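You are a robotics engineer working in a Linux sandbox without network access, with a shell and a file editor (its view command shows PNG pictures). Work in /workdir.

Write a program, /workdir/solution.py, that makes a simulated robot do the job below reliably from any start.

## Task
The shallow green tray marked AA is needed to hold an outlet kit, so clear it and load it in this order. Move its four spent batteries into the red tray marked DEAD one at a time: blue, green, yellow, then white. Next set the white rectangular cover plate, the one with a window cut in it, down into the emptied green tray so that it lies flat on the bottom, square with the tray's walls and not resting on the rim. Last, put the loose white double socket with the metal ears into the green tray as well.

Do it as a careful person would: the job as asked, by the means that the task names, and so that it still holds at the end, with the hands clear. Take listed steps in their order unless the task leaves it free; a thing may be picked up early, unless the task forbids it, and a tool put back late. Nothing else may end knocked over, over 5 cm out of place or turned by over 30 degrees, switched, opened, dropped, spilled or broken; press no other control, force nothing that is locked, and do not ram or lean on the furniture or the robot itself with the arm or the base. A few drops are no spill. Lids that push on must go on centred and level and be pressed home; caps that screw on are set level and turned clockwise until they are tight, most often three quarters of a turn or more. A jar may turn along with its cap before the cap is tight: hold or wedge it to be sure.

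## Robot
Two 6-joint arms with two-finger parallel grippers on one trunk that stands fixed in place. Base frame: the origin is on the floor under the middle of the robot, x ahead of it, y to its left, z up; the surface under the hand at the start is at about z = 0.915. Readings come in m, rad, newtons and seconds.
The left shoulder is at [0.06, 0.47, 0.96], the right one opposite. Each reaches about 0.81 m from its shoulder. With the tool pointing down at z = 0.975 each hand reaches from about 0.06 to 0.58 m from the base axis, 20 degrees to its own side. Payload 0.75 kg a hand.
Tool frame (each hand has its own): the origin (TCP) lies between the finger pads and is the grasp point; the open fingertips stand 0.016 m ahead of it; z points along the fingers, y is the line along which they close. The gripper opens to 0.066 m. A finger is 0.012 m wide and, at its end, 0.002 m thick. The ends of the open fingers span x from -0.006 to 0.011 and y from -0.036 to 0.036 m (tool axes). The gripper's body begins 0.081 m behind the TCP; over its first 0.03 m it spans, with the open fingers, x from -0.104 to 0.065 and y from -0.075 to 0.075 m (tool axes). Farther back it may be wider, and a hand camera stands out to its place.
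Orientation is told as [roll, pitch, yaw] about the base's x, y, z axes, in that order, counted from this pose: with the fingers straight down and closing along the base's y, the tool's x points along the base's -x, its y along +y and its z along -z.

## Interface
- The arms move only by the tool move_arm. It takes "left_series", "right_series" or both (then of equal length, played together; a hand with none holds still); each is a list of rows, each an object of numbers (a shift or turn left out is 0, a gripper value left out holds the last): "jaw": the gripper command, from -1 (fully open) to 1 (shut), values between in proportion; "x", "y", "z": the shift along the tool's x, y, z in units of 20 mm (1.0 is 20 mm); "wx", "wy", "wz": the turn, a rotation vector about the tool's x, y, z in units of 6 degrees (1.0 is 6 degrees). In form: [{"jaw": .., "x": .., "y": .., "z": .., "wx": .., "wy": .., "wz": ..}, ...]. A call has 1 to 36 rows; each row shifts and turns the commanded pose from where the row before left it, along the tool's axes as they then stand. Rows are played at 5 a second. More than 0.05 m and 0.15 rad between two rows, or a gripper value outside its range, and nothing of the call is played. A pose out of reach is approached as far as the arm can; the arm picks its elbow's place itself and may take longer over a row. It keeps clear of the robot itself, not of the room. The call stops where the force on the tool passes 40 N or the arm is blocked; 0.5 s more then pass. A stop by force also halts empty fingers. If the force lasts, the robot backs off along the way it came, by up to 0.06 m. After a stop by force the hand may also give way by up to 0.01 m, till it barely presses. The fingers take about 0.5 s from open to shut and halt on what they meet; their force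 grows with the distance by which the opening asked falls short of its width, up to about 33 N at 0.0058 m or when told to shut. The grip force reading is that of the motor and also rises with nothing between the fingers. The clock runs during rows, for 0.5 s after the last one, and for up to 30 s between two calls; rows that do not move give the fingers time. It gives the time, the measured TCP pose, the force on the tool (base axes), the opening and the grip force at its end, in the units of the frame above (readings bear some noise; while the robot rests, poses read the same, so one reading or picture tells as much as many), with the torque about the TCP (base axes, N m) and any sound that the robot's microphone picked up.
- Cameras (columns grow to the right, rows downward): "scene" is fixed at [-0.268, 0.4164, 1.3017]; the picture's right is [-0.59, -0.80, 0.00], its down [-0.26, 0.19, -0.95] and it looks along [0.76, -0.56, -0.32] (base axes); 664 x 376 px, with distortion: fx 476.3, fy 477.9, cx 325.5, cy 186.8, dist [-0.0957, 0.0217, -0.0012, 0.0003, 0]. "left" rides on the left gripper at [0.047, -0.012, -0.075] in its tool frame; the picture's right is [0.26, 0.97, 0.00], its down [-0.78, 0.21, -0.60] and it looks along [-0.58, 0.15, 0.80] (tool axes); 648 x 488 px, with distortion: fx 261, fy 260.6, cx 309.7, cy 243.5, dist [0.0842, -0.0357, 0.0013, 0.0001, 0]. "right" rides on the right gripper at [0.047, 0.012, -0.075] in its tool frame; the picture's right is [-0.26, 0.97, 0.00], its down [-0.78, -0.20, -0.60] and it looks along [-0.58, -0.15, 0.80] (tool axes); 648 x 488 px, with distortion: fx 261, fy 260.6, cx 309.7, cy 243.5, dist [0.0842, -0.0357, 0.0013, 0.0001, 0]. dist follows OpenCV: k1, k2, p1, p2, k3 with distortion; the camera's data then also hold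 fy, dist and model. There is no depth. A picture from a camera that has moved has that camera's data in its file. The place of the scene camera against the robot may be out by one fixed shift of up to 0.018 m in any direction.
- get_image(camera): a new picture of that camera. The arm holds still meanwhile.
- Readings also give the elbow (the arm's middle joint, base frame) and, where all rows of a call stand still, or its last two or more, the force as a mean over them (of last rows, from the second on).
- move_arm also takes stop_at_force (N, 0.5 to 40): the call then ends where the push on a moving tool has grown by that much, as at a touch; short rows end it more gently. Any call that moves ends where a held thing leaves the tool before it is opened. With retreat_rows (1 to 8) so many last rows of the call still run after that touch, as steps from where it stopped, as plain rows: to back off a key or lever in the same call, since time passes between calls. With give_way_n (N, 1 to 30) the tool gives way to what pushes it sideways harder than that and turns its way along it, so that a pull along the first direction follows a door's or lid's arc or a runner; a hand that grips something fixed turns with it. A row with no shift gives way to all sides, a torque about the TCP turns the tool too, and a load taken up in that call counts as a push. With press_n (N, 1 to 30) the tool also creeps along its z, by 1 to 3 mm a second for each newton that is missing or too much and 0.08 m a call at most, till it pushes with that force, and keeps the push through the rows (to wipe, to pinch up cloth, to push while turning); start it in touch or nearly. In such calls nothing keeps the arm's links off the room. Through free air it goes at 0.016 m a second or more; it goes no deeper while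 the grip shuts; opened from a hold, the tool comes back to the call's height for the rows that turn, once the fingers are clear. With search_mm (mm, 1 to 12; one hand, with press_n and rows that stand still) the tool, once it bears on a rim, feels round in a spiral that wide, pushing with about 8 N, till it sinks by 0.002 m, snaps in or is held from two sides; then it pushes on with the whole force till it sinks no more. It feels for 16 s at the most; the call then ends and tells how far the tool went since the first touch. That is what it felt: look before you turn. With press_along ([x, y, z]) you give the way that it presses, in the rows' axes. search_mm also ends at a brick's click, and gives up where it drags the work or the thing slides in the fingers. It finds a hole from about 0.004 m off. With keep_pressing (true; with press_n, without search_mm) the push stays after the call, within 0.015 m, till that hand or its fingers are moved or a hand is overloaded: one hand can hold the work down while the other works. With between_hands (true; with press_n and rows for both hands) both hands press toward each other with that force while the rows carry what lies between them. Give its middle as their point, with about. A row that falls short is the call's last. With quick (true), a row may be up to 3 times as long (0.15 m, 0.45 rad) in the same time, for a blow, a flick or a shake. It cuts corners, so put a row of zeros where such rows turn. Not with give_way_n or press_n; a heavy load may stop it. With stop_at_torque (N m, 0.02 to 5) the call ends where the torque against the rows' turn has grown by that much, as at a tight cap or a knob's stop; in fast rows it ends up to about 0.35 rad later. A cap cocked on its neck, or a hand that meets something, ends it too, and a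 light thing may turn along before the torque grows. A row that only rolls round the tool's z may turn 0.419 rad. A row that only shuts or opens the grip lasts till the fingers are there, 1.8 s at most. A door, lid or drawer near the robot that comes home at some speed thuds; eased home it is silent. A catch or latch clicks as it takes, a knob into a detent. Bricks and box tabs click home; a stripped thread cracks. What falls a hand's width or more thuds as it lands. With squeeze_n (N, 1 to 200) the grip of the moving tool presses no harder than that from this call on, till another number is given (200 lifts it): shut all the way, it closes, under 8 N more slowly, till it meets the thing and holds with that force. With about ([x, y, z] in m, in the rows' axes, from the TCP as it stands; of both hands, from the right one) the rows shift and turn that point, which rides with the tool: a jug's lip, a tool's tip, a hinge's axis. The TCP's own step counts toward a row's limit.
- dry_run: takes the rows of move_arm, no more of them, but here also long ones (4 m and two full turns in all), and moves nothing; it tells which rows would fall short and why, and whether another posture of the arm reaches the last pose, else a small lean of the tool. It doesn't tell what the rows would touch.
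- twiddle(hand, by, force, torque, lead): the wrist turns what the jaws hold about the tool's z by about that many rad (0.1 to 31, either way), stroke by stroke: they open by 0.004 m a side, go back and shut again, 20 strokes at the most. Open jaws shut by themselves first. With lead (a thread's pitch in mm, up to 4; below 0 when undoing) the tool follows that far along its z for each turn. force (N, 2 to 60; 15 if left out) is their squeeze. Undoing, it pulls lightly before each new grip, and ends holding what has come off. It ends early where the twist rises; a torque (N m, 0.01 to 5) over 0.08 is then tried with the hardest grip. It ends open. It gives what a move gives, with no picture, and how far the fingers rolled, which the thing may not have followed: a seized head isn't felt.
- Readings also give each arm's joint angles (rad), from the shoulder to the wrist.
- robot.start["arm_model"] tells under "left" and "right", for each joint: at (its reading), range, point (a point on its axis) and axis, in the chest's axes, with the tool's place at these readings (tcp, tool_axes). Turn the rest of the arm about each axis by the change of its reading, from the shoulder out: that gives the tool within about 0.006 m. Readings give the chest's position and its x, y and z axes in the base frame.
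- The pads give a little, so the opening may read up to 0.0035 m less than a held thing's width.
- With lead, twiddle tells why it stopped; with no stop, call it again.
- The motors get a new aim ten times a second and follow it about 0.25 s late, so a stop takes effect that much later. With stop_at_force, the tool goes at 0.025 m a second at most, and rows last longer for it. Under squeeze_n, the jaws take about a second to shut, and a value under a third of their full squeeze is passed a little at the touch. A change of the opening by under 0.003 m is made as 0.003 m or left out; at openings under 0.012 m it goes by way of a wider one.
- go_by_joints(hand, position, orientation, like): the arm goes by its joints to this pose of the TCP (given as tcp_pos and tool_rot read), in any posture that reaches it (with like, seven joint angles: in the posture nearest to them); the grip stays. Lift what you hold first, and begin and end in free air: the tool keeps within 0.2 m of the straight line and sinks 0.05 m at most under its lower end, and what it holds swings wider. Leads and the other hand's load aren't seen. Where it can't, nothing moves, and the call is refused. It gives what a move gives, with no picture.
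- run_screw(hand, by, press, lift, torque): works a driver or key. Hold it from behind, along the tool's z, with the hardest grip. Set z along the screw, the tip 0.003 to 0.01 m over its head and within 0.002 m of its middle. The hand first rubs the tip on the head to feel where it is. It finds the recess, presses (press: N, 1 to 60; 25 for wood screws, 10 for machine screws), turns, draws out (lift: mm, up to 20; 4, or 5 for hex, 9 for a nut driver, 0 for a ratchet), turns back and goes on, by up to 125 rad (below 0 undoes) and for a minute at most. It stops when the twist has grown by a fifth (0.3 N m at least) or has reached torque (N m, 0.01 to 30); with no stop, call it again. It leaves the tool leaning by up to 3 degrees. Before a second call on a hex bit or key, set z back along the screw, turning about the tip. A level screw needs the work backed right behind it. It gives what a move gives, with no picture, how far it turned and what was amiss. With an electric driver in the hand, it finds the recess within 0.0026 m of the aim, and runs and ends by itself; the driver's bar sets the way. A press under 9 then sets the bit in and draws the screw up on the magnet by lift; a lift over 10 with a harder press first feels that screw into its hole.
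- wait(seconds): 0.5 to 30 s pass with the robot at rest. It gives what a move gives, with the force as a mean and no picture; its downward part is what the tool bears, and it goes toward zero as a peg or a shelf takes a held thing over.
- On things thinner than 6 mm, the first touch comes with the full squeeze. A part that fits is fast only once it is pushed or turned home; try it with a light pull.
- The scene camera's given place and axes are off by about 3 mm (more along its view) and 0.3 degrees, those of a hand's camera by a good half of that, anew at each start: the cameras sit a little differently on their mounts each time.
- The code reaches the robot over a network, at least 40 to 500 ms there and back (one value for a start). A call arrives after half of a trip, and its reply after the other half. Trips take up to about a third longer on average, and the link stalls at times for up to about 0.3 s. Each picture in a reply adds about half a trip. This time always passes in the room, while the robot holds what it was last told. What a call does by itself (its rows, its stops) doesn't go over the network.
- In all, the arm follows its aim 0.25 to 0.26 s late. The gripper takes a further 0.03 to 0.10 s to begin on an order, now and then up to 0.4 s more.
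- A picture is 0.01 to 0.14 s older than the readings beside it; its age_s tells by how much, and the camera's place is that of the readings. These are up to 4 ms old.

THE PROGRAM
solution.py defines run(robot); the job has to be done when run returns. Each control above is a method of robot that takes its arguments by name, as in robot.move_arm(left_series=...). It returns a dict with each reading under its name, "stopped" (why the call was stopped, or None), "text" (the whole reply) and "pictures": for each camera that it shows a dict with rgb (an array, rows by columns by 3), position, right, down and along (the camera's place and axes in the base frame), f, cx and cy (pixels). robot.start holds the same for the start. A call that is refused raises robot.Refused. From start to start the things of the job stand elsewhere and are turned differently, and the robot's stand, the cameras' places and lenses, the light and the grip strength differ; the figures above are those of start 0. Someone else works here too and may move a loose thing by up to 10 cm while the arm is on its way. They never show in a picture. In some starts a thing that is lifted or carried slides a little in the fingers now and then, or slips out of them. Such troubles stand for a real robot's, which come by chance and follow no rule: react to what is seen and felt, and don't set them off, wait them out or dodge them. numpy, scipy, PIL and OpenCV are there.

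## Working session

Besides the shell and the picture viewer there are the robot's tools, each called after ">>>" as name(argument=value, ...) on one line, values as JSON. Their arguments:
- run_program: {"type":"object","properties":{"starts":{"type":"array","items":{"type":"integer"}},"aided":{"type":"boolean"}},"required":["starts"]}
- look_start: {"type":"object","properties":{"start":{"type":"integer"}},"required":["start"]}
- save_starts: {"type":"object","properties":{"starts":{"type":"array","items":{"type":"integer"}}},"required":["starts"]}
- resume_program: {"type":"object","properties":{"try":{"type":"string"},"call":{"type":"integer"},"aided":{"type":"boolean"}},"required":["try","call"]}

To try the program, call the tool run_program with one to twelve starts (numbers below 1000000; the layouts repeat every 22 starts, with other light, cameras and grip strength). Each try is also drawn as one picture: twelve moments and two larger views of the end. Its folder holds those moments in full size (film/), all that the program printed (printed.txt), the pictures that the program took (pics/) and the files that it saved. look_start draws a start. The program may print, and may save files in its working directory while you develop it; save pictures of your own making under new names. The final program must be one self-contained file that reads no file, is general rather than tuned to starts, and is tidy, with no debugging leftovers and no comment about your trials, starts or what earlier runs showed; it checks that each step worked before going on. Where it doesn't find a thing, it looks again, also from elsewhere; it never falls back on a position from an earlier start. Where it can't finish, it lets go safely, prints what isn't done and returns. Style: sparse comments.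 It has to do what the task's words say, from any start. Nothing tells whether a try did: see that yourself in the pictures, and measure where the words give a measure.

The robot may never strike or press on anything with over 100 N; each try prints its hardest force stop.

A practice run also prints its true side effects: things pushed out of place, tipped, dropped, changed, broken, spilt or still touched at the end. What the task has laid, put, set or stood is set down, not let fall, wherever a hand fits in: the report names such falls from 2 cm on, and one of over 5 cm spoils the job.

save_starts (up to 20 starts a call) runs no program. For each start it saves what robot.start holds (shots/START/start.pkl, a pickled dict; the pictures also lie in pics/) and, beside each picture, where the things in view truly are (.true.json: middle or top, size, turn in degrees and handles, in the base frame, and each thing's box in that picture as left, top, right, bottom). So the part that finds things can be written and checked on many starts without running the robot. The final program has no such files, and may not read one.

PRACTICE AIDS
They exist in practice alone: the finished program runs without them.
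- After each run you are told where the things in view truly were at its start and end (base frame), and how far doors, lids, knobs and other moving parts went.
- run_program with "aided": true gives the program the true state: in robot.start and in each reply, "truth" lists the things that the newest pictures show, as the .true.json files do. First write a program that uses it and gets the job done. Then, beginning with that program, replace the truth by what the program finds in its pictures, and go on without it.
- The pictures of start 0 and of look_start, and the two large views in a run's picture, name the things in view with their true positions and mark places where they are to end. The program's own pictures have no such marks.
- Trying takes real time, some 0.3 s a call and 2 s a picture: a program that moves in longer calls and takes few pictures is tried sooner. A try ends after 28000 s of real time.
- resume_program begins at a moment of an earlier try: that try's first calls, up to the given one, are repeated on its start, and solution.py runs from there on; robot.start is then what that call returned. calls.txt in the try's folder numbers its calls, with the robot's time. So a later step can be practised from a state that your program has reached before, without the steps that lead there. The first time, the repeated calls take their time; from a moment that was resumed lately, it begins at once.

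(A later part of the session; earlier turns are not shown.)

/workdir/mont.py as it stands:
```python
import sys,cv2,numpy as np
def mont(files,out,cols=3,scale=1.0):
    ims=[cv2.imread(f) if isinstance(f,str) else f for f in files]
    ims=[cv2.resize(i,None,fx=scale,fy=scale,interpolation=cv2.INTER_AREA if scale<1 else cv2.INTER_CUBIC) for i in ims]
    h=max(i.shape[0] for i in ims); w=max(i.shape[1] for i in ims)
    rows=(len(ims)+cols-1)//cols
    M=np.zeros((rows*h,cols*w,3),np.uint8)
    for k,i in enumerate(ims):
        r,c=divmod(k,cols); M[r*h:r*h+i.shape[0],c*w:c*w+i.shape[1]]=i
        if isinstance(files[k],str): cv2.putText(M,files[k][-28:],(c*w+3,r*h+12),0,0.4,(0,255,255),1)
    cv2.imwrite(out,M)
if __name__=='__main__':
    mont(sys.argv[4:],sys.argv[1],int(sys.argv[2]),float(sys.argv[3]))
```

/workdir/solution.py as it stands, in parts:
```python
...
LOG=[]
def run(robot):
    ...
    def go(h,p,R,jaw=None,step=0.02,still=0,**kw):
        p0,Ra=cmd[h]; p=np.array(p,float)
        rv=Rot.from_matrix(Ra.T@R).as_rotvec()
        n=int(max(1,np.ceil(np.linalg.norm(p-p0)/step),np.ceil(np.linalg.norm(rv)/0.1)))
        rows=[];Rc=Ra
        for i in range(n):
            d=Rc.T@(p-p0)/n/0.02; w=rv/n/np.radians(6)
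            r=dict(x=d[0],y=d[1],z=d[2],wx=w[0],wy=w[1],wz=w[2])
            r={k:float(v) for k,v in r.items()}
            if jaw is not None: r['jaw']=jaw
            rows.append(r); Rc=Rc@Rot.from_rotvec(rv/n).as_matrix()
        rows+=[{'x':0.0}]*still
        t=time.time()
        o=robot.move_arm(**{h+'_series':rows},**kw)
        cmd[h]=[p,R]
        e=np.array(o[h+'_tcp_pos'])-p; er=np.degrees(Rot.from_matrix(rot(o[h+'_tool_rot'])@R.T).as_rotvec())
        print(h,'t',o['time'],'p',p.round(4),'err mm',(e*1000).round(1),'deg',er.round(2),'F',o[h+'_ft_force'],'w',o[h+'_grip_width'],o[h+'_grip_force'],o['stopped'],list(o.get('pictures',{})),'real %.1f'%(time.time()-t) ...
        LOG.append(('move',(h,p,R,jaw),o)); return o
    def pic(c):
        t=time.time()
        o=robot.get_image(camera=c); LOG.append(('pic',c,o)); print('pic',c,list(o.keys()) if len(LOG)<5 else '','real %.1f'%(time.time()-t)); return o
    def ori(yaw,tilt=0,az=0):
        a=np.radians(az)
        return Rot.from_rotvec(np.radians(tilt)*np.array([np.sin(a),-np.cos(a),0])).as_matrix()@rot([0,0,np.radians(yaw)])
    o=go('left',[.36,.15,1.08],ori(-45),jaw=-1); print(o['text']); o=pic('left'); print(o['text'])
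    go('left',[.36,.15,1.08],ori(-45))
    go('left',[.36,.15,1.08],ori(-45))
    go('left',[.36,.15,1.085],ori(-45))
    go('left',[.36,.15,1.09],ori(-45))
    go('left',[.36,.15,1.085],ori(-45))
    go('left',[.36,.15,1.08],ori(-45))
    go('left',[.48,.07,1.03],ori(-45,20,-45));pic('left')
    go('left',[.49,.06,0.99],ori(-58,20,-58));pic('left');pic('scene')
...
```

View /workdir/v/a.png

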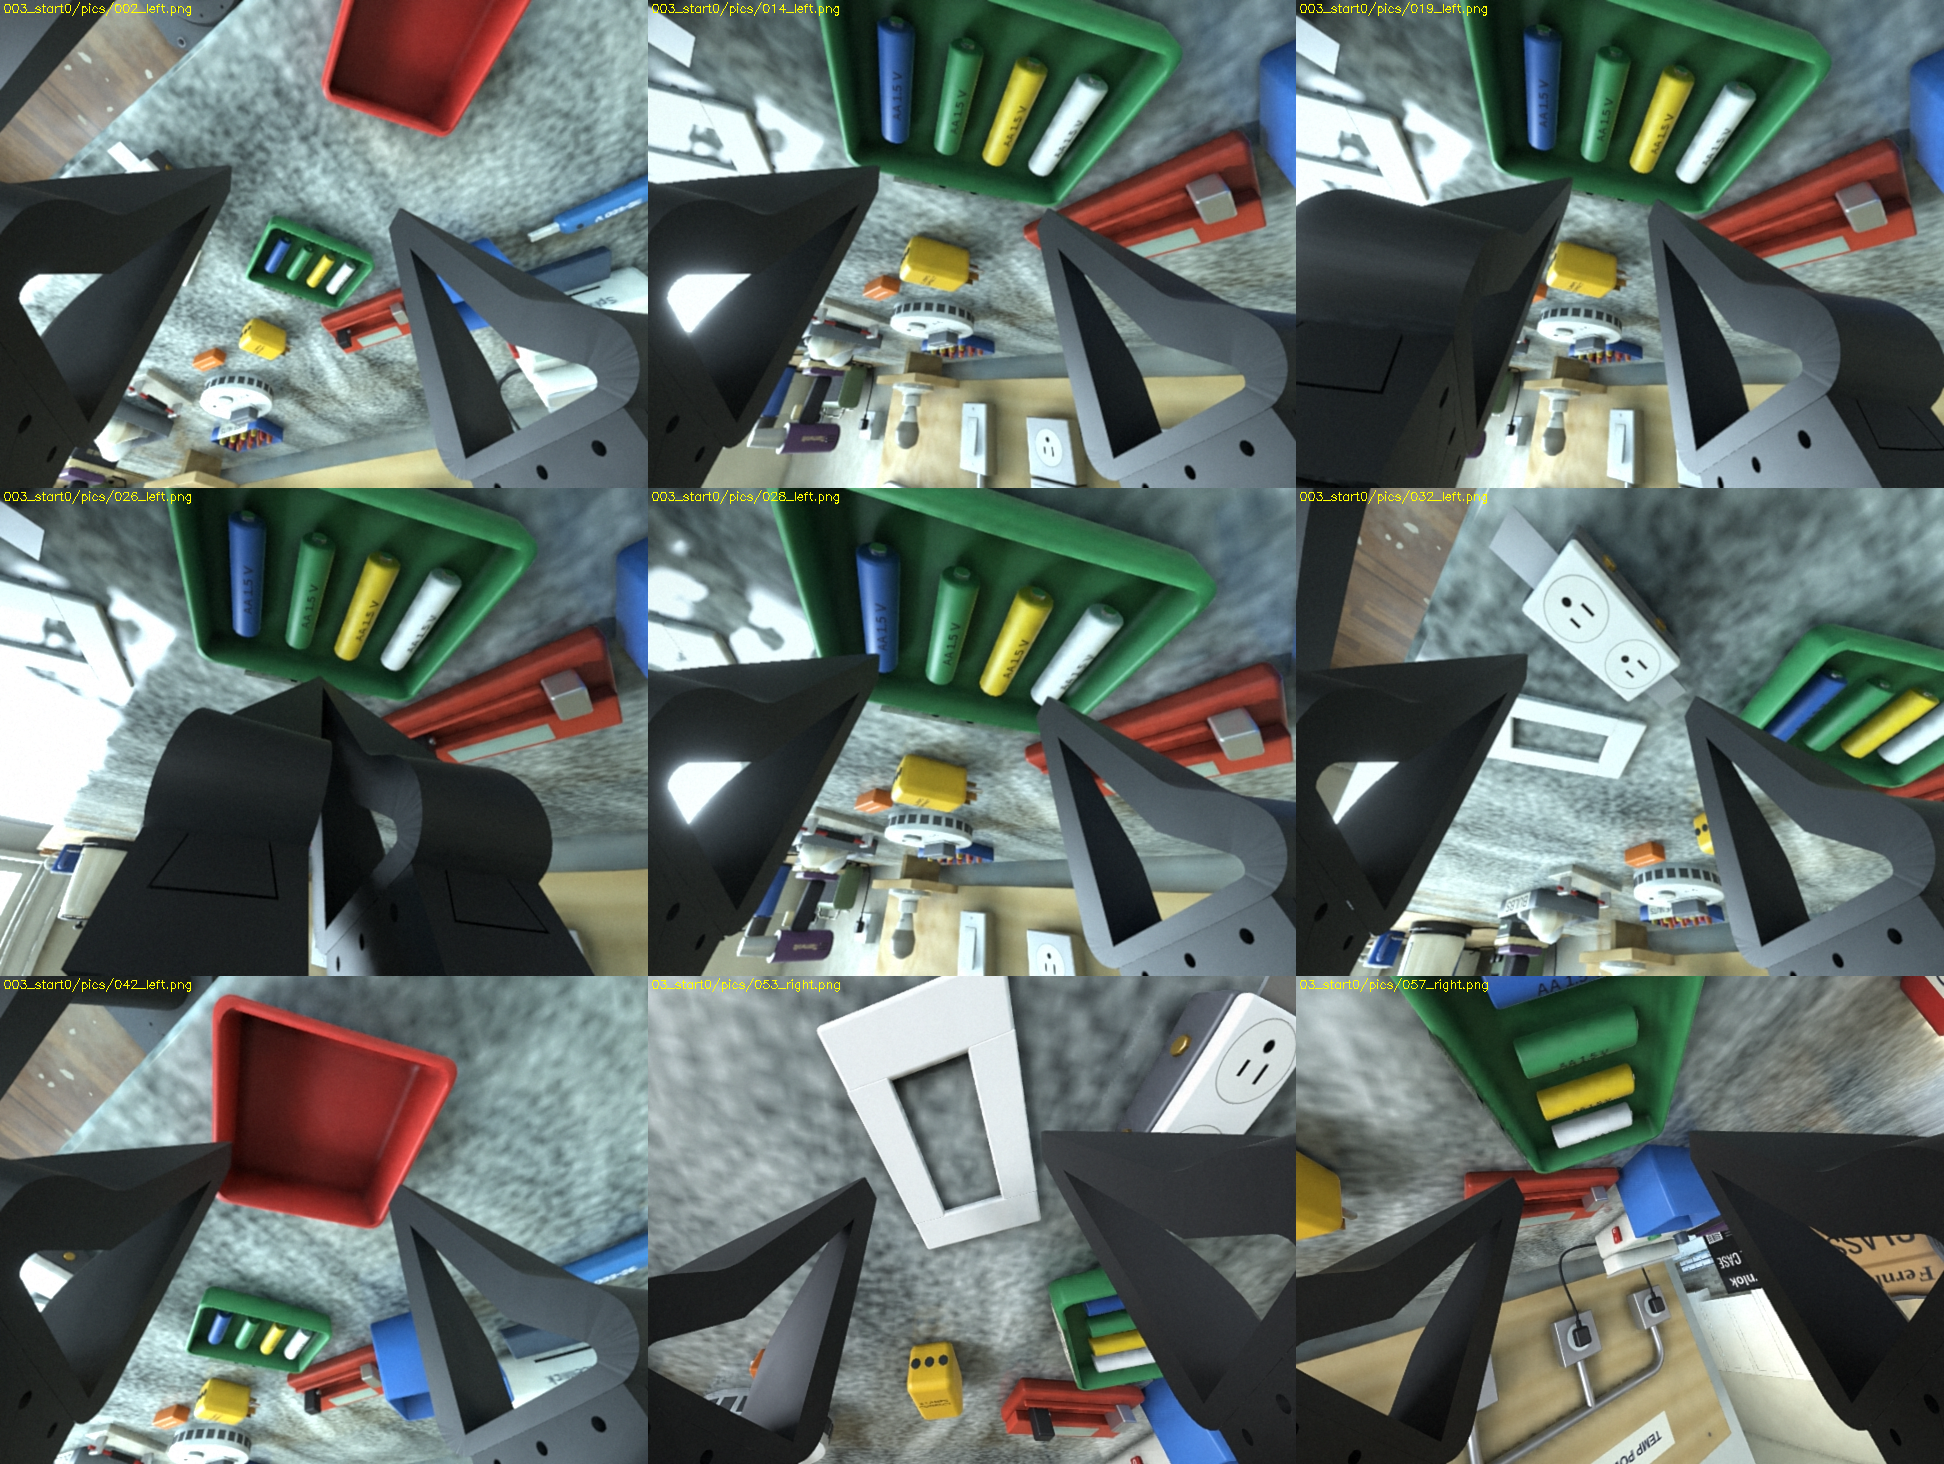

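View /workdir/v/b.png

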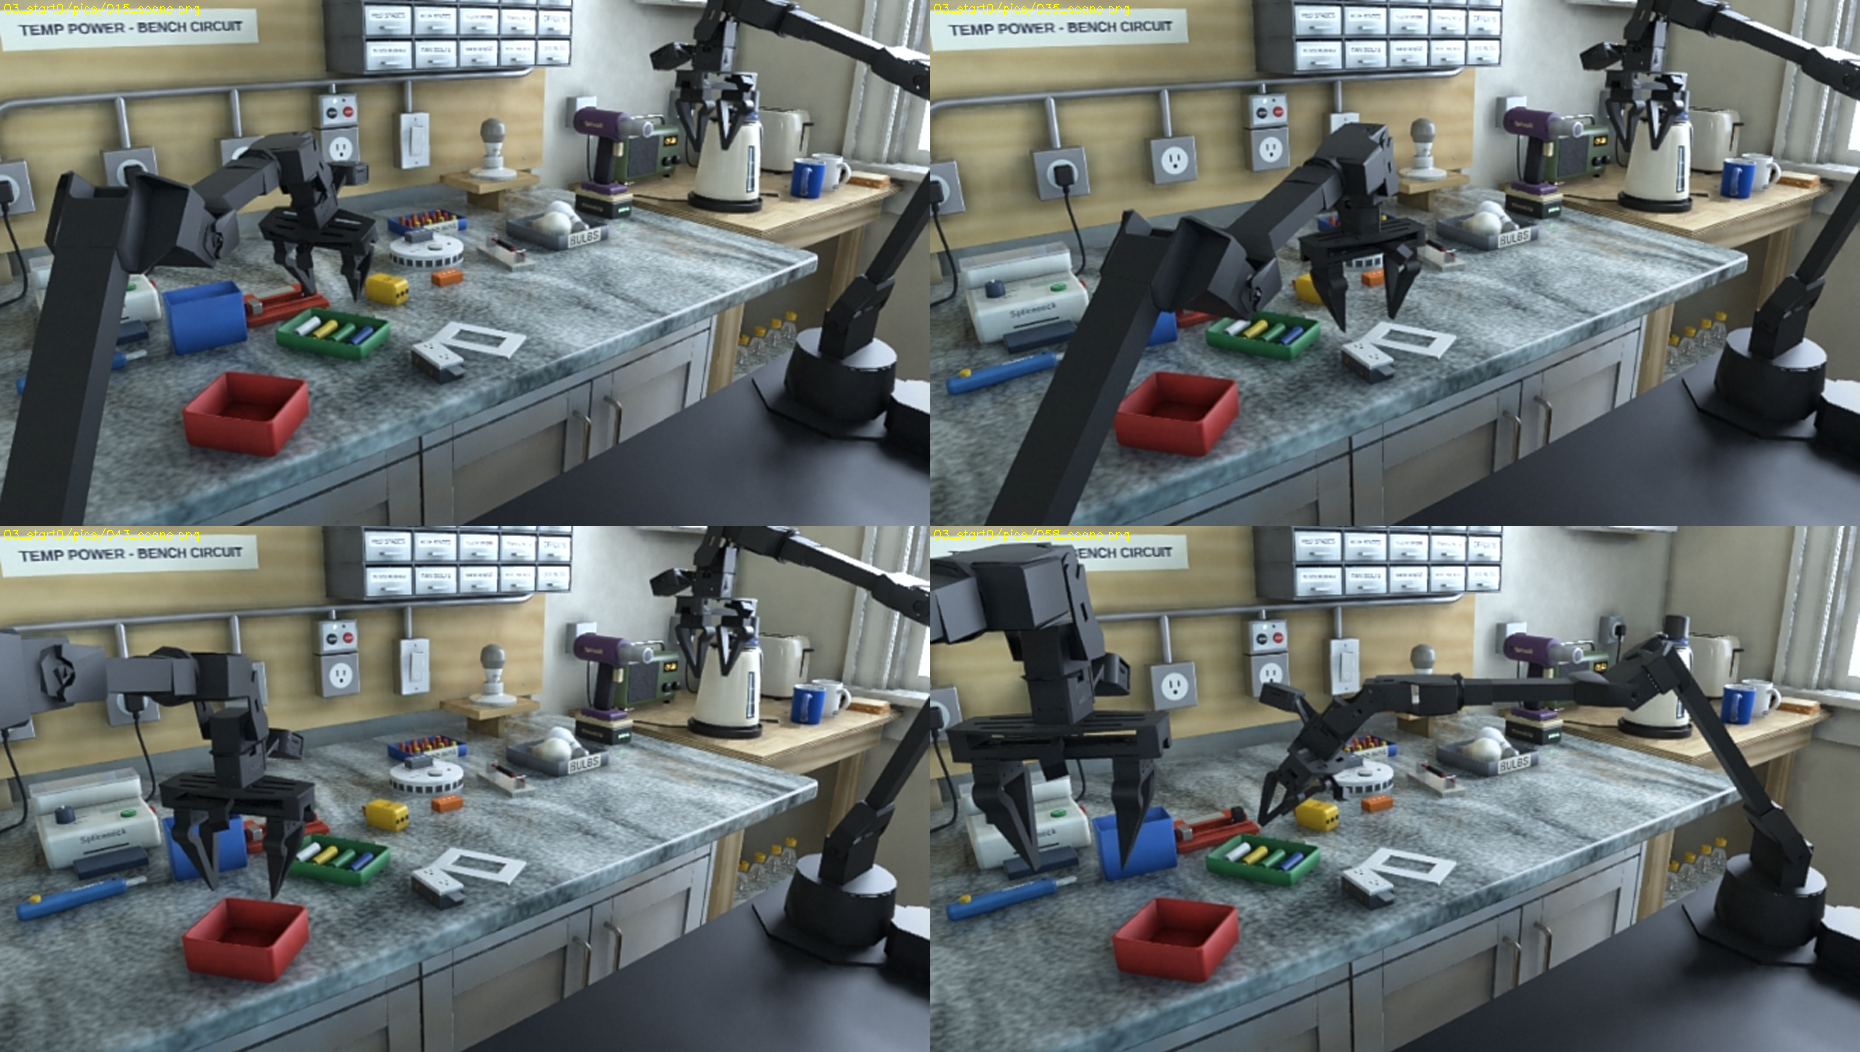

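```bash
cd /workdir; cat > dev.py <<'E'
import numpy as np,cv2,pickle
from scipy.spatial.transform import Rotation as Rot
from mont import mont
R0=np.diag([-1.,1,-1])
def rot(rpy): return Rot.from_euler('xyz',rpy).as_matrix()@R0
def camR(p):
    R=np.array([p['right'],p['down'],p['along']]).T
    u,s,v=np.linalg.svd(R); return u@v
def proj(p,X,R=None,c=None):
    R=camR(p) if R is None else R; c=p['position'] if c is None else c
    q=(np.asarray(X)-c)@R
    x=q[...,0]/q[...,2];y=q[...,1]/q[...,2];r2=x*x+y*y
    k1,k2,p1,p2,k3=p['dist']; rr=np.minimum(r2,2.6)
    d=1+k1*rr+k2*rr*rr+k3*rr**3
    return np.stack([p['f']*(x*d+2*p1*x*y+p2*(r2+2*x*x))+p['cx'],p['fy']*(y*d+p1*(r2+2*y*y)+2*p2*x*y)+p['cy']],-1),q[...,2]
def rectpts(c,size,yaw,z,n=20):
    a=np.radians(yaw);R=np.array([[np.cos(a),-np.sin(a)],[np.sin(a),np.cos(a)]])
    k=np.array([[1,1],[-1,1],[-1,-1],[1,-1],[1,1]])*np.array(size[:2])/2
    P=np.concatenate([np.linspace(k[i],k[i+1],n) for i in range(4)])@R.T+c[:2]
    return np.c_[P,np.full(len(P),z)]
def draw(im,p,X,col,R=None,c=None,s=1):
    u,z=proj(p,X,R,c)
    for i in range(len(u)-1):
        if z[i]>0.02 and z[i+1]>0.02 and np.abs(u[i:i+2]).max()<2000: cv2.line(im,tuple(np.round(((u[i]+.5)*s-.5)*16).astype(int)),tuple(np.round(((u[i+1]+.5)*s-.5)*16).astype(int)),col,1,cv2.LINE_AA,4)
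def pics(log):
    last=None
    for k,a,o in log:
        if 'time' in o: last=o
        for c,p in o.get('pictures',{}).items(): yield c,p,last,o
E
cat > t1.py <<'E'
from dev import *
L=pickle.load(open('runs/003_start0/log.pkl','rb'))
T=L[0][2]['truth']; print(T[:2])
ims=[]
for c,p,last,o in pics(L):
    if c=='scene': continue
    im=p['rgb'][...,::-1].copy()
    Rt=rot(last[c+'_tool_rot'])
    print(c,(Rt.T@(p['position']-last[c+'_tcp_pos'])).round(4),(Rt.T@camR(p)).T.round(3).tolist())
    for t in T:
        if 'foot_top_z' in t: draw(im,p,rectpts(t['centre'],t['size'],t['yaw'],t['foot_top_z'][1]),(255,0,255))
    ims.append(im)
mont([ims[i] for i in (1,2,4,10,11,15,16,18,20)],'v/a.png',3,.8)
E
python3 t1.py
```

```text
[{'name': 'AA battery', 'centre': [0.456, 0.039, 0.926], 'size': [0.048, 0.014, 0.014], 'yaw': 122.0, 'tilt': 15, 'foot_top_z': [0.917, 0.934]}, {'name': 'parts bin', 'centre': [0.348, 0.23, 0.935], 'size': [0.1, 0.09, 0.04], 'yaw': 42.0, 'tilt': 0, 'foot_top_z': [0.915, 0.955]}]
right [ 0.0476  0.012  -0.0761] [[-0.255, 0.967, -0.0], [-0.776, -0.205, -0.596], [-0.577, -0.152, 0.803]]
left [ 0.0481 -0.0123 -0.076 ] [[0.255, 0.967, 0.001], [-0.776, 0.205, -0.597], [-0.577, 0.152, 0.802]]
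left [ 0.0477 -0.0127 -0.0752] [[0.252, 0.968, -0.001], [-0.777, 0.202, -0.597], [-0.577, 0.151, 0.803]]
left [ 0.0468 -0.0126 -0.0755] [[0.255, 0.967, 0.0], [-0.775, 0.205, -0.598], [-0.578, 0.152, 0.802]]
left [ 0.0477 -0.0131 -0.0754] [[0.255, 0.967, 0.001], [-0.776, 0.205, -0.596], [-0.577, 0.151, 0.803]]
left [ 0.0477 -0.0131 -0.0762] [[0.254, 0.967, 0.0], [-0.776, 0.204, -0.596], [-0.577, 0.151, 0.803]]
left [ 0.0473 -0.0129 -0.0759] [[0.255, 0.967, 0.0], [-0.775, 0.205, -0.597], [-0.578, 0.153, 0.802]]
left [ 0.0478 -0.0128 -0.076 ] [[0.255, 0.967, 0.002], [-0.776, 0.206, -0.596], [-0.577, 0.151, 0.803]]
left [ 0.0478 -0.0129 -0.076 ] [[0.255, 0.967, 0.001], [-0.776, 0.205, -0.596], [-0.577, 0.151, 0.803]]
left [ 0.0479 -0.013  -0.0759] [[0.255, 0.967, 0.0], [-0.776, 0.205, -0.597], [-0.577, 0.152, 0.802]]
left [ 0.0479 -0.0131 -0.0756] [[0.255, 0.967, -0.0], [-0.775, 0.205, -0.597], [-0.577, 0.153, 0.802]]
left [ 0.0476 -0.0132 -0.0762] [[0.255, 0.967, 0.0], [-0.776, 0.205, -0.596], [-0.576, 0.152, 0.803]]
left [ 0.0477 -0.0122 -0.0758] [[0.256, 0.967, -0.001], [-0.776, 0.205, -0.596], [-0.576, 0.153, 0.803]]
left [ 0.0474 -0.0129 -0.0756] [[0.255, 0.967, 0.002], [-0.774, 0.206, -0.598], [-0.579, 0.151, 0.801]]
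left [ 0.0482 -0.0129 -0.0759] [[0.255, 0.967, -0.002], [-0.778, 0.204, -0.594], [-0.574, 0.153, 0.804]]
left [ 0.0482 -0.0128 -0.0749] [[0.255, 0.967, -0.001], [-0.776, 0.205, -0.596], [-0.576, 0.153, 0.803]]
left [ 0.0483 -0.0124 -0.0759] [[0.255, 0.967, 0.0], [-0.776, 0.204, -0.597], [-0.577, 0.152, 0.802]]
right [ 0.0472  0.0126 -0.0762] [[-0.257, 0.966, -0.0], [-0.775, -0.207, -0.597], [-0.577, -0.154, 0.802]]
right [ 0.0472  0.0127 -0.076 ] [[-0.257, 0.966, -0.0], [-0.775, -0.206, -0.597], [-0.577, -0.153, 0.802]]
right [ 0.0476  0.0124 -0.0752] [[-0.256, 0.967, 0.0], [-0.776, -0.205, -0.596], [-0.576, -0.153, 0.803]]
right [ 0.0467  0.0125 -0.0759] [[-0.255, 0.967, -0.001], [-0.775, -0.205, -0.598], [-0.578, -0.152, 0.802]]
```

View /workdir/v/a.png

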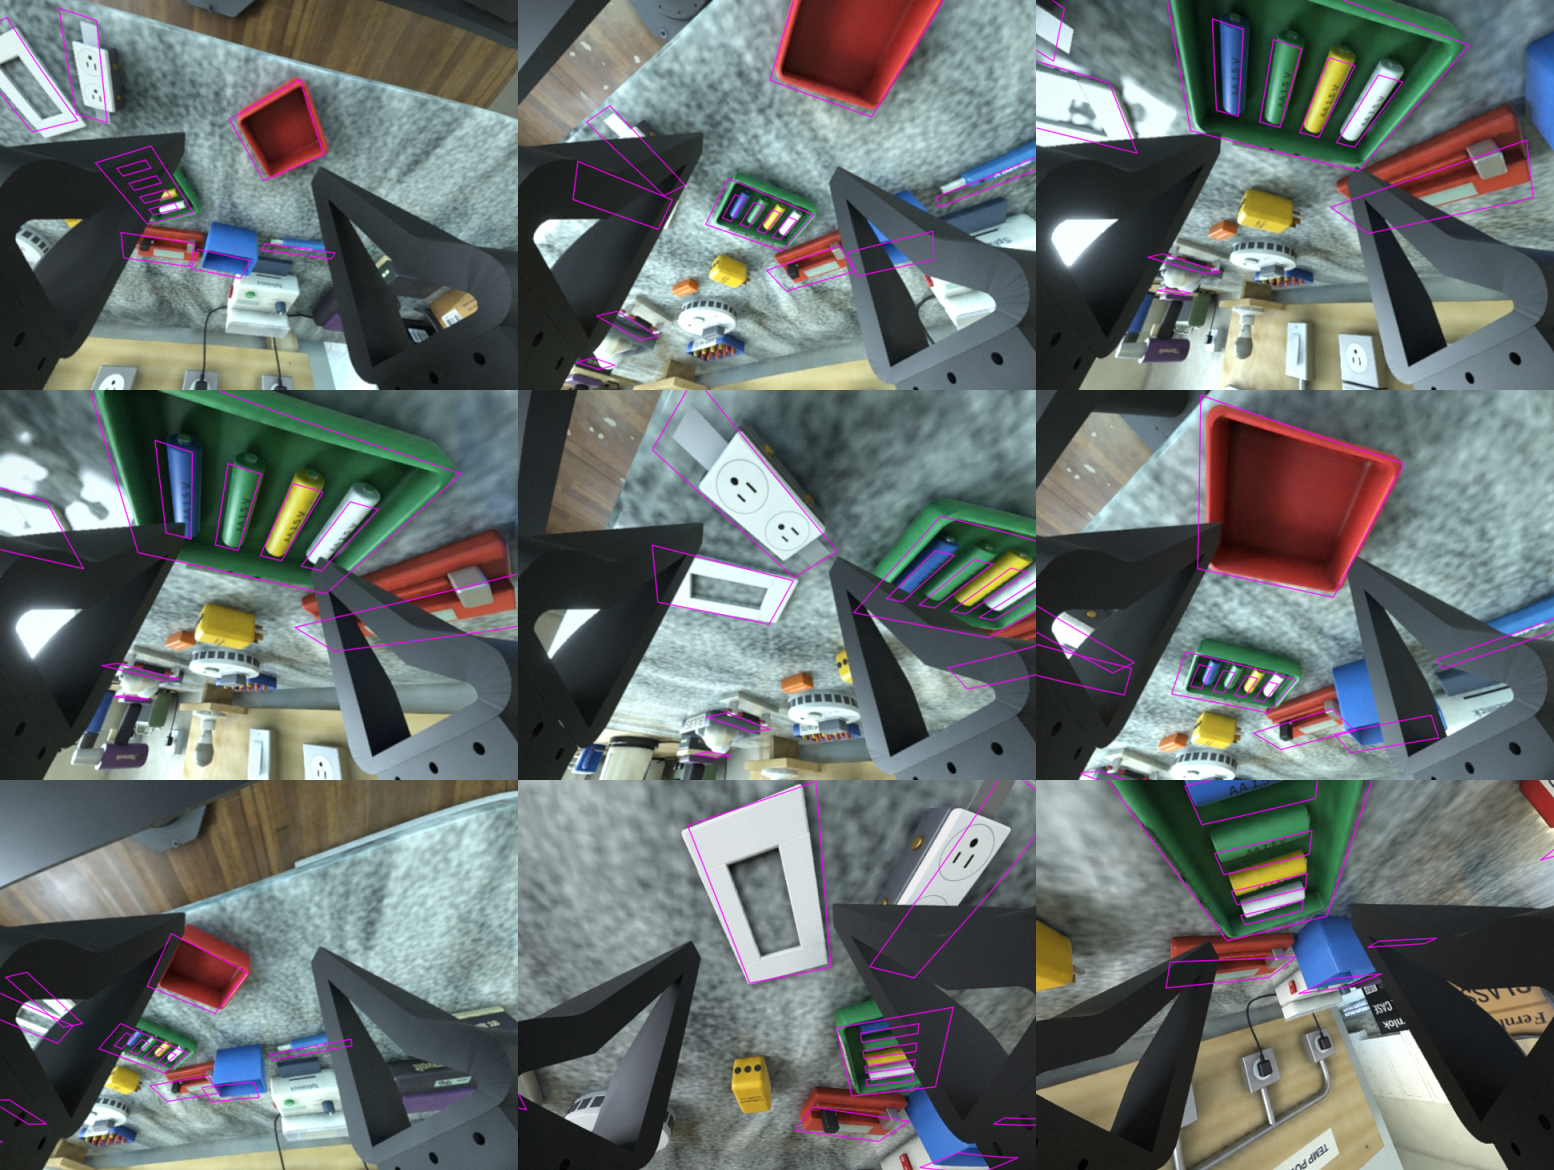

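```bash
cd /workdir; python3 - <<'E'
s=open('solution.py').read()
i=s.index("    o=go('left',[.36,.15,1.08]")
open('probe_head.py','w').write(s[:i].replace("print('pic',c,list(o.keys()) if len(LOG)<5 else '','real %.1f'%(time.time()-t)); ","").replace(",list(o.get('pictures',{})),'real %.1f'%(time.time()-t)",""))
E
cat probe_head.py > solution.py; cat >> solution.py <<'E'
    for h,s in(('left',1),('right',-1)):
        oh='right' if s>0 else 'left'
        go(oh,[.28,-s*.42,1.15],ori(0))
        go(h,[.33,s*.2,1.12],ori(-s*30,-15,-s*30),still=3);pic(h)
        go(h,[.36,s*.1,1.1],ori(-s*20,-5,-s*30),still=3);pic(h)
        go(h,[.30,s*.03,1.08],ori(-s*20,0,-s*30),still=3);pic(h)
        go(h,[.40,s*.3,1.05],ori(-s*20,-10,-s*30),still=3);pic(h)
        P=np.array([.36,0,1.0]);R=ori(-s*58,10,-s*58)
        go(h,P,R);pic(h)
        for i in range(2):
            o=robot.wait(seconds=1);print('wait',((np.array(o[h+'_tcp_pos'])-P)*1000).round(1),o[h+'_ft_force']);LOG.append(('wait',0,o))
        for i in range(3): go(h,P,R)
        pic(h)
        for d in([0,0,-.01],[0,0,-.01],[0,0,.005],[0,0,.005],[.003,s*.002,0],[.003,s*.002,0],[-.003,-s*.002,0],[-.003,-s*.002,0],[.002,-s*.003,0],[.002,-s*.003,0],[-.002,s*.003,0],[-.002,s*.003,0]):
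            P=P+d;go(h,P,R,still=2);pic(h)
        for yaw in(-120,-30,30):
            go(h,[.36,0,1.02],ori(s*yaw,10,-s*58),still=4);pic(h)
        P=np.array([.40,-s*.08,1.02]);R=ori(-s*58,35,-s*58)
        go(h,P,R)
        for i in range(3): go(h,P,R)
        pic(h)
        go(h,[.30,s*.3,1.02],ori(-s*30),still=4);pic(h)
        go(h,[.30,s*.3,1.02],ori(s*60),still=4);pic(h)
        go(h,[.45,s*.15,1.04],ori(-s*90),still=4);pic(h)
    pickle.dump(LOG,open('log.pkl','wb'))
E
cat > t1.py <<'E'
from dev import *
for s in range(0,12):
    d=pickle.load(open(f'shots/{s}/start.pkl','rb'))
    for c in('left','right'):
        p=d['pictures'][c];Rt=rot(d[c+'_tool_rot'])
        print(s,c,(Rt.T@(p['position']-d[c+'_tcp_pos'])).round(4),(Rt.T@camR(p)).T[2].round(3),p['f'],p['fy'],p['cx'],p['cy'],p['dist'],p['rgb'].shape,p['model'])
E
python3 t1.py
```

```text
0 left [ 0.0481 -0.0123 -0.076 ] [-0.577  0.152  0.802] 261.0 260.6 309.7 243.5 [ 0.0842 -0.0357  0.0013  0.0001  0.    ] (488, 648, 3) radial
0 right [ 0.0476  0.012  -0.0761] [-0.577 -0.152  0.803] 261.0 260.6 309.7 243.5 [ 0.0842 -0.0357  0.0013  0.0001  0.    ] (488, 648, 3) radial
1 left [ 0.0467 -0.0122 -0.0758] [-0.578  0.154  0.802] 261.0 260.6 309.7 243.5 [ 0.0842 -0.0357  0.0013  0.0001  0.    ] (488, 648, 3) radial
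1 right [ 0.0472  0.0131 -0.076 ] [-0.577 -0.153  0.802] 261.0 260.6 309.7 243.5 [ 0.0842 -0.0357  0.0013  0.0001  0.    ] (488, 648, 3) radial
2 left [ 0.0478 -0.0121 -0.075 ] [-0.576  0.153  0.803] 261.0 260.6 309.7 243.5 [ 0.0842 -0.0357  0.0013  0.0001  0.    ] (488, 648, 3) radial
2 right [ 0.0474  0.0127 -0.0759] [-0.576 -0.152  0.803] 261.0 260.6 309.7 243.5 [ 0.0842 -0.0357  0.0013  0.0001  0.    ] (488, 648, 3) radial
3 left [ 0.0468 -0.0119 -0.0757] [-0.577  0.154  0.802] 261.0 260.6 309.7 243.5 [ 0.0842 -0.0357  0.0013  0.0001  0.    ] (488, 648, 3) radial
3 right [ 0.0474  0.0132 -0.0761] [-0.578 -0.152  0.802] 261.0 260.6 309.7 243.5 [ 0.0842 -0.0357  0.0013  0.0001  0.    ] (488, 648, 3) radial
4 left [ 0.0468 -0.013  -0.0757] [-0.577  0.152  0.802] 261.0 260.6 309.7 243.5 [ 0.0842 -0.0357  0.0013  0.0001  0.    ] (488, 648, 3) radial
4 right [ 0.0466  0.0128 -0.0765] [-0.576 -0.153  0.803] 261.0 260.6 309.7 243.5 [ 0.0842 -0.0357  0.0013  0.0001  0.    ] (488, 648, 3) radial
5 left [ 0.0479 -0.012  -0.0758] [-0.575  0.154  0.803] 261.0 260.6 309.7 243.5 [ 0.0842 -0.0357  0.0013  0.0001  0.    ] (488, 648, 3) radial
5 right [ 0.0475  0.0126 -0.0762] [-0.575 -0.152  0.804] 261.0 260.6 309.7 243.5 [ 0.0842 -0.0357  0.0013  0.0001  0.    ] (488, 648, 3) radial
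6 left [ 0.048  -0.0133 -0.0759] [-0.578  0.153  0.801] 261.0 260.6 309.7 243.5 [ 0.0842 -0.0357  0.0013  0.0001  0.    ] (488, 648, 3) radial
6 right [ 0.0469  0.0118 -0.0763] [-0.577 -0.152  0.802] 261.0 260.6 309.7 243.5 [ 0.0842 -0.0357  0.0013  0.0001  0.    ] (488, 648, 3) radial
7 left [ 0.047  -0.0134 -0.0759] [-0.577  0.154  0.802] 261.0 260.6 309.7 243.5 [ 0.0842 -0.0357  0.0013  0.0001  0.    ] (488, 648, 3) radial
7 right [ 0.0466  0.0124 -0.0763] [-0.576 -0.152  0.803] 261.0 260.6 309.7 243.5 [ 0.0842 -0.0357  0.0013  0.0001  0.    ] (488, 648, 3) radial
8 left [ 0.0475 -0.012  -0.0757] [-0.578  0.154  0.801] 261.0 260.6 309.7 243.5 [ 0.0842 -0.0357  0.0013  0.0001  0.    ] (488, 648, 3) radial
8 right [ 0.0474  0.0127 -0.076 ] [-0.576 -0.152  0.803] 261.0 260.6 309.7 243.5 [ 0.0842 -0.0357  0.0013  0.0001  0.    ] (488, 648, 3) radial
9 left [ 0.0463 -0.0125 -0.076 ] [-0.576  0.154  0.803] 261.0 260.6 309.7 243.5 [ 0.0842 -0.0357  0.0013  0.0001  0.    ] (488, 648, 3) radial
9 right [ 0.0468  0.0127 -0.0761] [-0.577 -0.151  0.803] 261.0 260.6 309.7 243.5 [ 0.0842 -0.0357  0.0013  0.0001  0.    ] (488, 648, 3) radial
10 left [ 0.0473 -0.0135 -0.0757] [-0.575  0.153  0.803] 261.0 260.6 309.7 243.5 [ 0.0842 -0.0357  0.0013  0.0001  0.    ] (488, 648, 3) radial
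10 right [ 0.0467  0.0119 -0.0765] [-0.577 -0.153  0.803] 261.0 260.6 309.7 243.5 [ 0.0842 -0.0357  0.0013  0.0001  0.    ] (488, 648, 3) radial
11 left [ 0.0471 -0.012  -0.0758] [-0.578  0.153  0.802] 261.0 260.6 309.7 243.5 [ 0.0842 -0.0357  0.0013  0.0001  0.    ] (488, 648, 3) radial
11 right [ 0.0477  0.0127 -0.0762] [-0.578 -0.152  0.802] 261.0 260.6 309.7 243.5 [ 0.0842 -0.0357  0.0013  0.0001  0.    ] (488, 648, 3) radial
```

>>> run_program(starts=[5], aided=true)

```text
start 5: the program ran to its end; ended at 168 s after 116 calls; force stops 0; side effects: none; picture: runs/004_start5/film.png
truly, at the start (base frame, m): AA battery middle [0.463, 0.08, 0.926], turned 175.0 degrees; parts bin middle [0.406, 0.386, 0.935], turned -116.0 degrees; AA battery middle [0.466, 0.108, 0.926], turned 175.0 degrees; AA battery middle [0.468, 0.136, 0.926], turned 175.0 degrees; AA battery middle [0.471, 0.163, 0.926], turned 175.0 degrees; cover plate middle [0.443, -0.15, 0.917], turned -44.0 degrees; aa bin top [0.466, 0.12, 0.919], turned 85.0 degrees; spare outlet middle [0.389, 0.252, 0.928], turned 66.0 degrees; parts bin middle [0.466, 0.12, 0.926], turned 85.0 degrees; nine volt battery middle [0.58, -0.09, 0.923], turned -90.0 degrees; outlet tester middle [0.581, 0.033, 0.933], turned -70.0 degrees; wiring box middle [0.59, 0.3, 0.95], turned -5.0 degrees; battery tester slider middle [0.62, 0.138, 0.942], slid to -0.0 (shut 0.0, open 0.024); battery tester middle [0.63, 0.18, 0.93], turned -90.0 degrees; splicing stand middle [0.61, -0.24, 0.932], turned -10.0 degrees; smoke alarm test button middle [0.67, -0.13, 0.945], slid to -0.0 (shut 0.0, open 0.003)
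truly, at the end (base frame, m): AA battery middle [0.463, 0.08, 0.926], turned 175.0 degrees; parts bin middle [0.406, 0.386, 0.935], turned -116.0 degrees; AA battery middle [0.466, 0.108, 0.926], turned 175.0 degrees; AA battery middle [0.468, 0.136, 0.926], turned 175.0 degrees; AA battery middle [0.471, 0.163, 0.926], turned 175.0 degrees; cover plate middle [0.443, -0.15, 0.917], turned -44.0 degrees; aa bin top [0.466, 0.12, 0.919], turned 85.0 degrees; spare outlet middle [0.389, 0.252, 0.928], turned 66.0 degrees; parts bin middle [0.466, 0.12, 0.926], turned 85.0 degrees; nine volt battery middle [0.58, -0.09, 0.923], turned -90.0 degrees; splicing stand middle [0.61, -0.24, 0.932], turned -10.0 degrees; smoke alarm test button middle [0.67, -0.13, 0.945], slid to -0.0 (shut 0.0, open 0.003); outlet tester middle [0.581, 0.033, 0.933], turned -70.0 degrees; smoke alarm middle [0.7, -0.13, 0.93], turned -90.0 degrees; nine volt battery middle [0.724, -0.13, 0.953], turned -90.0 degrees; warm white light bulb middle [0.657, -0.386, 0.942], turned -90.0 degrees
truly, parts that move: battery tester slider slides from 0 (shut) to 24 (open) mm: -0 at the start, -0 to -0 on the way, -0 at the end; smoke alarm test button slides from 0 (shut) to 3 (open) mm: -0 at the start, -0 to -0 on the way, -0 at the end; voltage pen power key slides from 0 (shut) to 3 (open) mm: -0 at the start, -0 to -0 on the way, -0 at the end; label printer print key slides from 0 (shut) to 3 (open) mm: -0 at the start, -0 to -0 on the way, -0 at the end
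err mm [1.4 0.1 4.9] deg [ 0.19  0.15 -0.15] F [6.1, 10.0, 7.3] w 0.066 0.1 None
right t 116.0 p [0.36  0.    0.985] err mm [ 0.3 -1.4 -1.6] deg [-0.28  0.37 -0.16] F [-11.8, -18.1, -7.7] w 0.066 0.0 None
right t 117.6 p [0.36 0.   0.99] err mm [ 0.3 -1.3 -0.1] deg [-0.18  0.31 -0.16] F [-12.0, -19.6, -8.2] w 0.066 0.1 None
right t 119.1 p [ 0.363 -0.002  0.99 ] err mm [-0.7 -0.3  0.2] deg [-0.08  0.25 -0.04] F [-7.3, -9.5, -4.7] w 0.066 0.1 None
right t 120.6 p [ 0.366 -0.004  0.99 ] err mm [ 0.2 -0.9  0.3] deg [-0.08  0.25 -0.04] F [-8.9, -11.7, -4.9] w 0.066 0.0 None
right t 122.2 p [ 0.363 -0.002  0.99 ] err mm [ 2.3 -2.4  0.6] deg [-0.08  0.25 -0.04] F [-3.0, -5.9, -0.1] w 0.066 0.0 None
right t 123.7 p [0.36 0.   0.99] err mm [ 1.8 -1.9  0.3] deg [-0.08  0.25 -0.04] F [-1.6, -3.8, 0.2] w 0.066 0.1 None
right t 125.2 p [0.362 0.003 0.99 ] err mm [ 1.5 -2.2  3.4] deg [ 0.19  0.15 -0.09] F [-14.9, -24.3, -9.6] w 0.066 0.2 None
right t 126.8 p [0.364 0.006 0.99 ] err mm [ 1.3 -2.5  3.1] deg [ 0.19  0.15 -0.09] F [-16.0, -25.7, -10.8] w 0.066 0.0 None
right t 128.3 p [0.362 0.003 0.99 ] err mm [ 2.4 -0.6 -1.9] deg [-0.29  0.45 -0.04] F [10.7, 15.5, 6.6] w 0.066 0.0 None
right t 129.9 p [0.36 0.   0.99] err mm [  2.3  -0.8 -14.8] deg [-1.28  1.14 -0.09] F [16.7, 26.4, 6.0] w 0.066 0.1 None
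right t 133.8 p [0.36 0.   1.02] err mm [ 1.5 -1.4 -6.3] deg [-0.71  0.47 -0.44] F [-7.3, -11.9, -8.3] w 0.066 0.0 None
right t 138.7 p [0.36 0.   1.02] err mm [ 1.1 -0.4 -3.4] deg [-0.53  0.29  0.34] F [-1.0, -3.3, -2.3] w 0.066 0.1 None
right t 142.7 p [0.36 0.   1.02] err mm [ 1.1 -0.8 -0.8] deg [-0.35  0.14  0.29] F [6.3, 9.9, 6.1] w 0.066 0.2 None
right t 146.8 p [0.4  0.08 1.02] err mm [-2.  -1.6  3. ] deg [-0.12  0.02  0.07] F [-7.4, -10.5, -0.9] w 0.066 0.0 None
right t 147.7 p [0.4  0.08 1.02] err mm [-2.  -1.2  3.1] deg [ 0.01 -0.    0.21] F [-6.7, -9.7, -0.6] w 0.066 0.0 None
right t 148.5 p [0.4  0.08 1.02] err mm [-1.9 -1.2  3.1] deg [ 0.01 -0.    0.21] F [-7.1, -9.4, -0.3] w 0.066 0.1 None
right t 149.4 p [0.4  0.08 1.02] err mm [-1.7 -1.1  3.1] deg [ 0.01 -0.    0.21] F [-6.4, -8.4, -0.3] w 0.066 0.0 None
right t 155.3 p [ 0.3  -0.3   1.02] err mm [ 3.5  0.  -1.2] deg [0.6  0.34 0.02] F [11.2, 8.8, 1.9] w 0.066 0.0 None
right t 160.3 p [ 0.3  -0.3   1.02] err mm [ 2.3 -1.  -1.7] deg [0.23 0.4  0.41] F [9.0, 4.7, 3.3] w 0.066 0.2 None
right t 167.4 p [ 0.45 -0.15  1.04] err mm [ 0.1 -3.3  1.9] deg [ 0.52 -0.11  0.01] F [-15.4, -12.8, -8.5] w 0.066 0.1 None
```

```bash
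cd /workdir; ls runs; head -48 runs/004_start5/printed.txt | cut -c1-125
```

```text
003_start0
004_start5
right t 4.4 p [ 0.28 -0.42  1.15] err mm [ 4.  -1.6 -0.6] deg [ 0.69  0.11 -0.17] F [10.8, 2.8, 8.5] w 0.066 0.0 None
left t 6.9 p [0.33 0.2  1.12] err mm [-1.8  1.7  2. ] deg [-0.19 -0.34  0.09] F [-15.9, 15.3, -14.3] w 0.066 0.1 None
left t 9.6 p [0.36 0.1  1.1 ] err mm [-0.9  1.7  1.1] deg [-0.15  0.12 -0.13] F [-18.2, 22.0, -15.1] w 0.066 0.1 None
left t 12.2 p [0.3  0.03 1.08] err mm [-0.2  1.8  1.1] deg [ 0.25  0.34 -0.11] F [-9.1, 19.5, -8.6] w 0.066 0.0 None
left t 16.7 p [0.4  0.3  1.05] err mm [ 2.3 -2.5 -9.6] deg [ 0.26  1.14 -0.12] F [17.4, -8.9, 5.3] w 0.066 0.1 None
left t 20.8 p [0.36 0.   1.  ] err mm [0.8 2.9 0.1] deg [0.35 0.36 0.51] F [-15.8, 25.1, -10.0] w 0.066 0.1 None
wait [1.  1.6 0.3] [-15.1, 23.1, -9.0]
wait [1.1 1.3 0.5] [-12.5, 20.4, -8.5]
left t 25.3 p [0.36 0.   1.  ] err mm [1.1 1.2 0.6] deg [0.21 0.26 0.17] F [-11.9, 18.2, -7.0] w 0.066 0.0 None
left t 26.2 p [0.36 0.   1.  ] err mm [1.1 1.1 0.6] deg [0.21 0.26 0.17] F [-11.3, 17.0, -6.5] w 0.066 0.1 None
left t 27.1 p [0.36 0.   1.  ] err mm [1.2 0.9 0.6] deg [0.21 0.26 0.17] F [-10.0, 17.5, -4.7] w 0.066 0.0 None
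left t 28.6 p [0.36 0.   0.99] err mm [ 1.9 -0.   2.9] deg [0.01 0.14 0.05] F [5.0, -7.9, 6.9] w 0.066 0.1 None
left t 30.1 p [0.36 0.   0.98] err mm [ 2.1 -0.5  2.5] deg [0.01 0.14 0.05] F [6.1, -7.9, 7.1] w 0.066 0.1 None
left t 31.7 p [0.36  0.    0.985] err mm [ 1.1  0.7 -3.2] deg [0.35 0.36 0.05] F [-6.1, 9.7, -3.5] w 0.066 0.1 None
left t 33.2 p [0.36 0.   0.99] err mm [ 0.2  1.6 -5.7] deg [0.79 0.63 0.06] F [-12.2, 18.7, -8.7] w 0.066 0.1 None
left t 34.7 p [0.363 0.002 0.99 ] err mm [-1.6  0.4 -5.3] deg [0.75 0.47 0.02] F [-11.1, 16.9, -7.6] w 0.066 0.0 None
left t 36.3 p [0.366 0.004 0.99 ] err mm [-1.2  0.5 -4.8] deg [0.75 0.47 0.02] F [-6.5, 7.9, -3.5] w 0.066 0.2 None
left t 37.8 p [0.363 0.002 0.99 ] err mm [ 0.8  1.7 -3.6] deg [ 0.76  0.47 -0.1 ] F [-13.4, 20.6, -8.2] w 0.066 0.1 None
left t 39.4 p [0.36 0.   0.99] err mm [ 0.4  1.2 -3.2] deg [ 0.66  0.41 -0.21] F [-10.7, 17.5, -7.2] w 0.066 0.1 None
left t 40.9 p [ 0.362 -0.003  0.99 ] err mm [-0.4  1.7  0.3] deg [ 0.37  0.23 -0.21] F [-16.5, 25.0, -9.4] w 0.066 0.0 None
left t 42.5 p [ 0.364 -0.006  0.99 ] err mm [-0.5  1.8  0.3] deg [ 0.37  0.23 -0.21] F [-15.8, 25.7, -9.8] w 0.066 0.1 None
left t 44.0 p [ 0.362 -0.003  0.99 ] err mm [ 1.2 -0.6 -2.3] deg [ 0.51  0.32 -0.16] F [9.8, -12.1, 7.5] w 0.066 0.1 None
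left t 45.6 p [0.36 0.   0.99] err mm [  1.1  -0.7 -13.3] deg [ 1.44  0.89 -0.21] F [14.5, -22.5, 6.1] w 0.066 0.0 None
left t 49.5 p [0.36 0.   1.02] err mm [ 1.  -0.7 -6.2] deg [0.66 0.37 0.1 ] F [8.0, -11.8, 5.3] w 0.066 0.1 None
left t 54.4 p [0.36 0.   1.02] err mm [-0.2 -0.6 -4.2] deg [ 0.74  0.43 -0.5 ] F [-0.1, -1.0, 0.7] w 0.066 0.0 None
left t 58.4 p [0.36 0.   1.02] err mm [ 0.1 -0.5 -5.3] deg [ 0.77  0.44 -0.46] F [-4.6, 6.3, -4.3] w 0.066 0.1 None
left t 62.5 p [ 0.4  -0.08  1.02] err mm [-1.8  1.1  2. ] deg [ 0.41 -0.13 -0.1 ] F [-10.7, 15.7, -4.4] w 0.066 0.1 None
left t 63.5 p [ 0.4  -0.08  1.02] err mm [-1.7  0.8  0.7] deg [ 0.51 -0.07 -0.04] F [-11.5, 18.6, -4.4] w 0.066 0.0 None
left t 64.3 p [ 0.4  -0.08  1.02] err mm [-1.6  0.7  0.7] deg [ 0.51 -0.07 -0.04] F [-10.4, 17.2, -4.5] w 0.066 0.0 None
left t 65.2 p [ 0.4  -0.08  1.02] err mm [-1.5  0.7  0.8] deg [ 0.51 -0.07 -0.04] F [-11.0, 15.4, -3.5] w 0.066 0.1 None
left t 70.9 p [0.3  0.3  1.02] err mm [ 3.4 -2.8 -2.6] deg [-0.08  0.44 -0.08] F [11.3, -10.3, 3.7] w 0.066 0.1 None
left t 75.8 p [0.3  0.3  1.02] err mm [ 2.2 -0.8 -3.1] deg [ 0.1  0.4 -0.7] F [6.5, -4.9, -0.2] w 0.066 0.1 None
left t 83.0 p [0.45 0.15 1.04] err mm [ 0.1  1.  -0.4] deg [ 0.    0.23 -0.07] F [-22.1, 18.4, -12.2] w 0.066 0.0 None
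left t 87.4 p [0.28 0.42 1.15] err mm [ 6.1 -0.3 -2.8] deg [-0.28  0.23 -0.8 ] F [11.0, -3.3, 8.9] w 0.066 0.1 None
right t 91.1 p [ 0.33 -0.2   1.12] err mm [-0.2 -4.9  2.5] deg [ 0.53 -0.48 -0.49] F [-14.6, -14.6, -15.0] w 0.066 0.0 None
right t 93.8 p [ 0.36 -0.1   1.1 ] err mm [-0.5 -3.   3.6] deg [0.48 0.06 0.11] F [-18.3, -21.4, -18.0] w 0.066 0.1 None
right t 96.3 p [ 0.3  -0.03  1.08] err mm [-0.6 -0.8  3.5] deg [ 0.37 -0.17 -0.17] F [6.5, 11.8, 10.4] w 0.066 0.0 None
right t 100.9 p [ 0.4  -0.3   1.05] err mm [ 1.7 -0.1 -7.5] deg [ 0.24  0.95 -0.18] F [14.8, 8.8, 3.7] w 0.066 0.2 None
right t 105.0 p [0.36 0.   1.  ] err mm [ 0.7 -2.9  4. ] deg [ 0.17  0.22 -0.37] F [-14.6, -23.9, -9.9] w 0.066 0.1 None
wait [ 0.8 -1.7  4.3] [-13.6, -22.2, -7.8]
wait [ 0.8 -1.5  4.5] [-12.2, -18.8, -6.8]
right t 109.7 p [0.36 0.   1.  ] err mm [ 0.7 -1.4  4.5] deg [ 0.32  0.13 -0.37] F [-11.0, -17.3, -6.2] w 0.066 0.1 None
right t 110.5 p [0.36 0.   1.  ] err mm [ 0.7 -1.3  4.6] deg [ 0.32  0.13 -0.37] F [-10.1, -15.6, -5.7] w 0.066 0.1 None
right t 111.4 p [0.36 0.   1.  ] err mm [ 0.7 -1.2  4.6] deg [ 0.32  0.13 -0.25] F [-9.1, -14.6, -5.2] w 0.066 0.1 None
right t 112.9 p [0.36 0.   0.99] err mm [ 0.9 -0.9  4.9] deg [ 0.19  0.15 -0.26] F [6.5, 9.9, 8.1] w 0.066 0.0 None
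right t 114.4 p [0.36 0.   0.98] err mm [1.4 0.1 4.9] deg [ 0.19  0.15 -0.15] F [6.1, 10.0, 7.3] w 0.066 0.1 None
right t 116.0 p [0.36  0.    0.985] err mm [ 0.3 -1.4 -1.6] deg [-0.28  0.37 -0.16] F [-11.8, -18.1, -7.7] w 0.066 0.0 None
right t 117.6 p [0.36 0.   0.99] err mm [ 0.3 -1.3 -0.1] deg [-0.18  0.31 -0.16] F [-12.0, -19.6, -8.2] w 0.066 0.1 None
```

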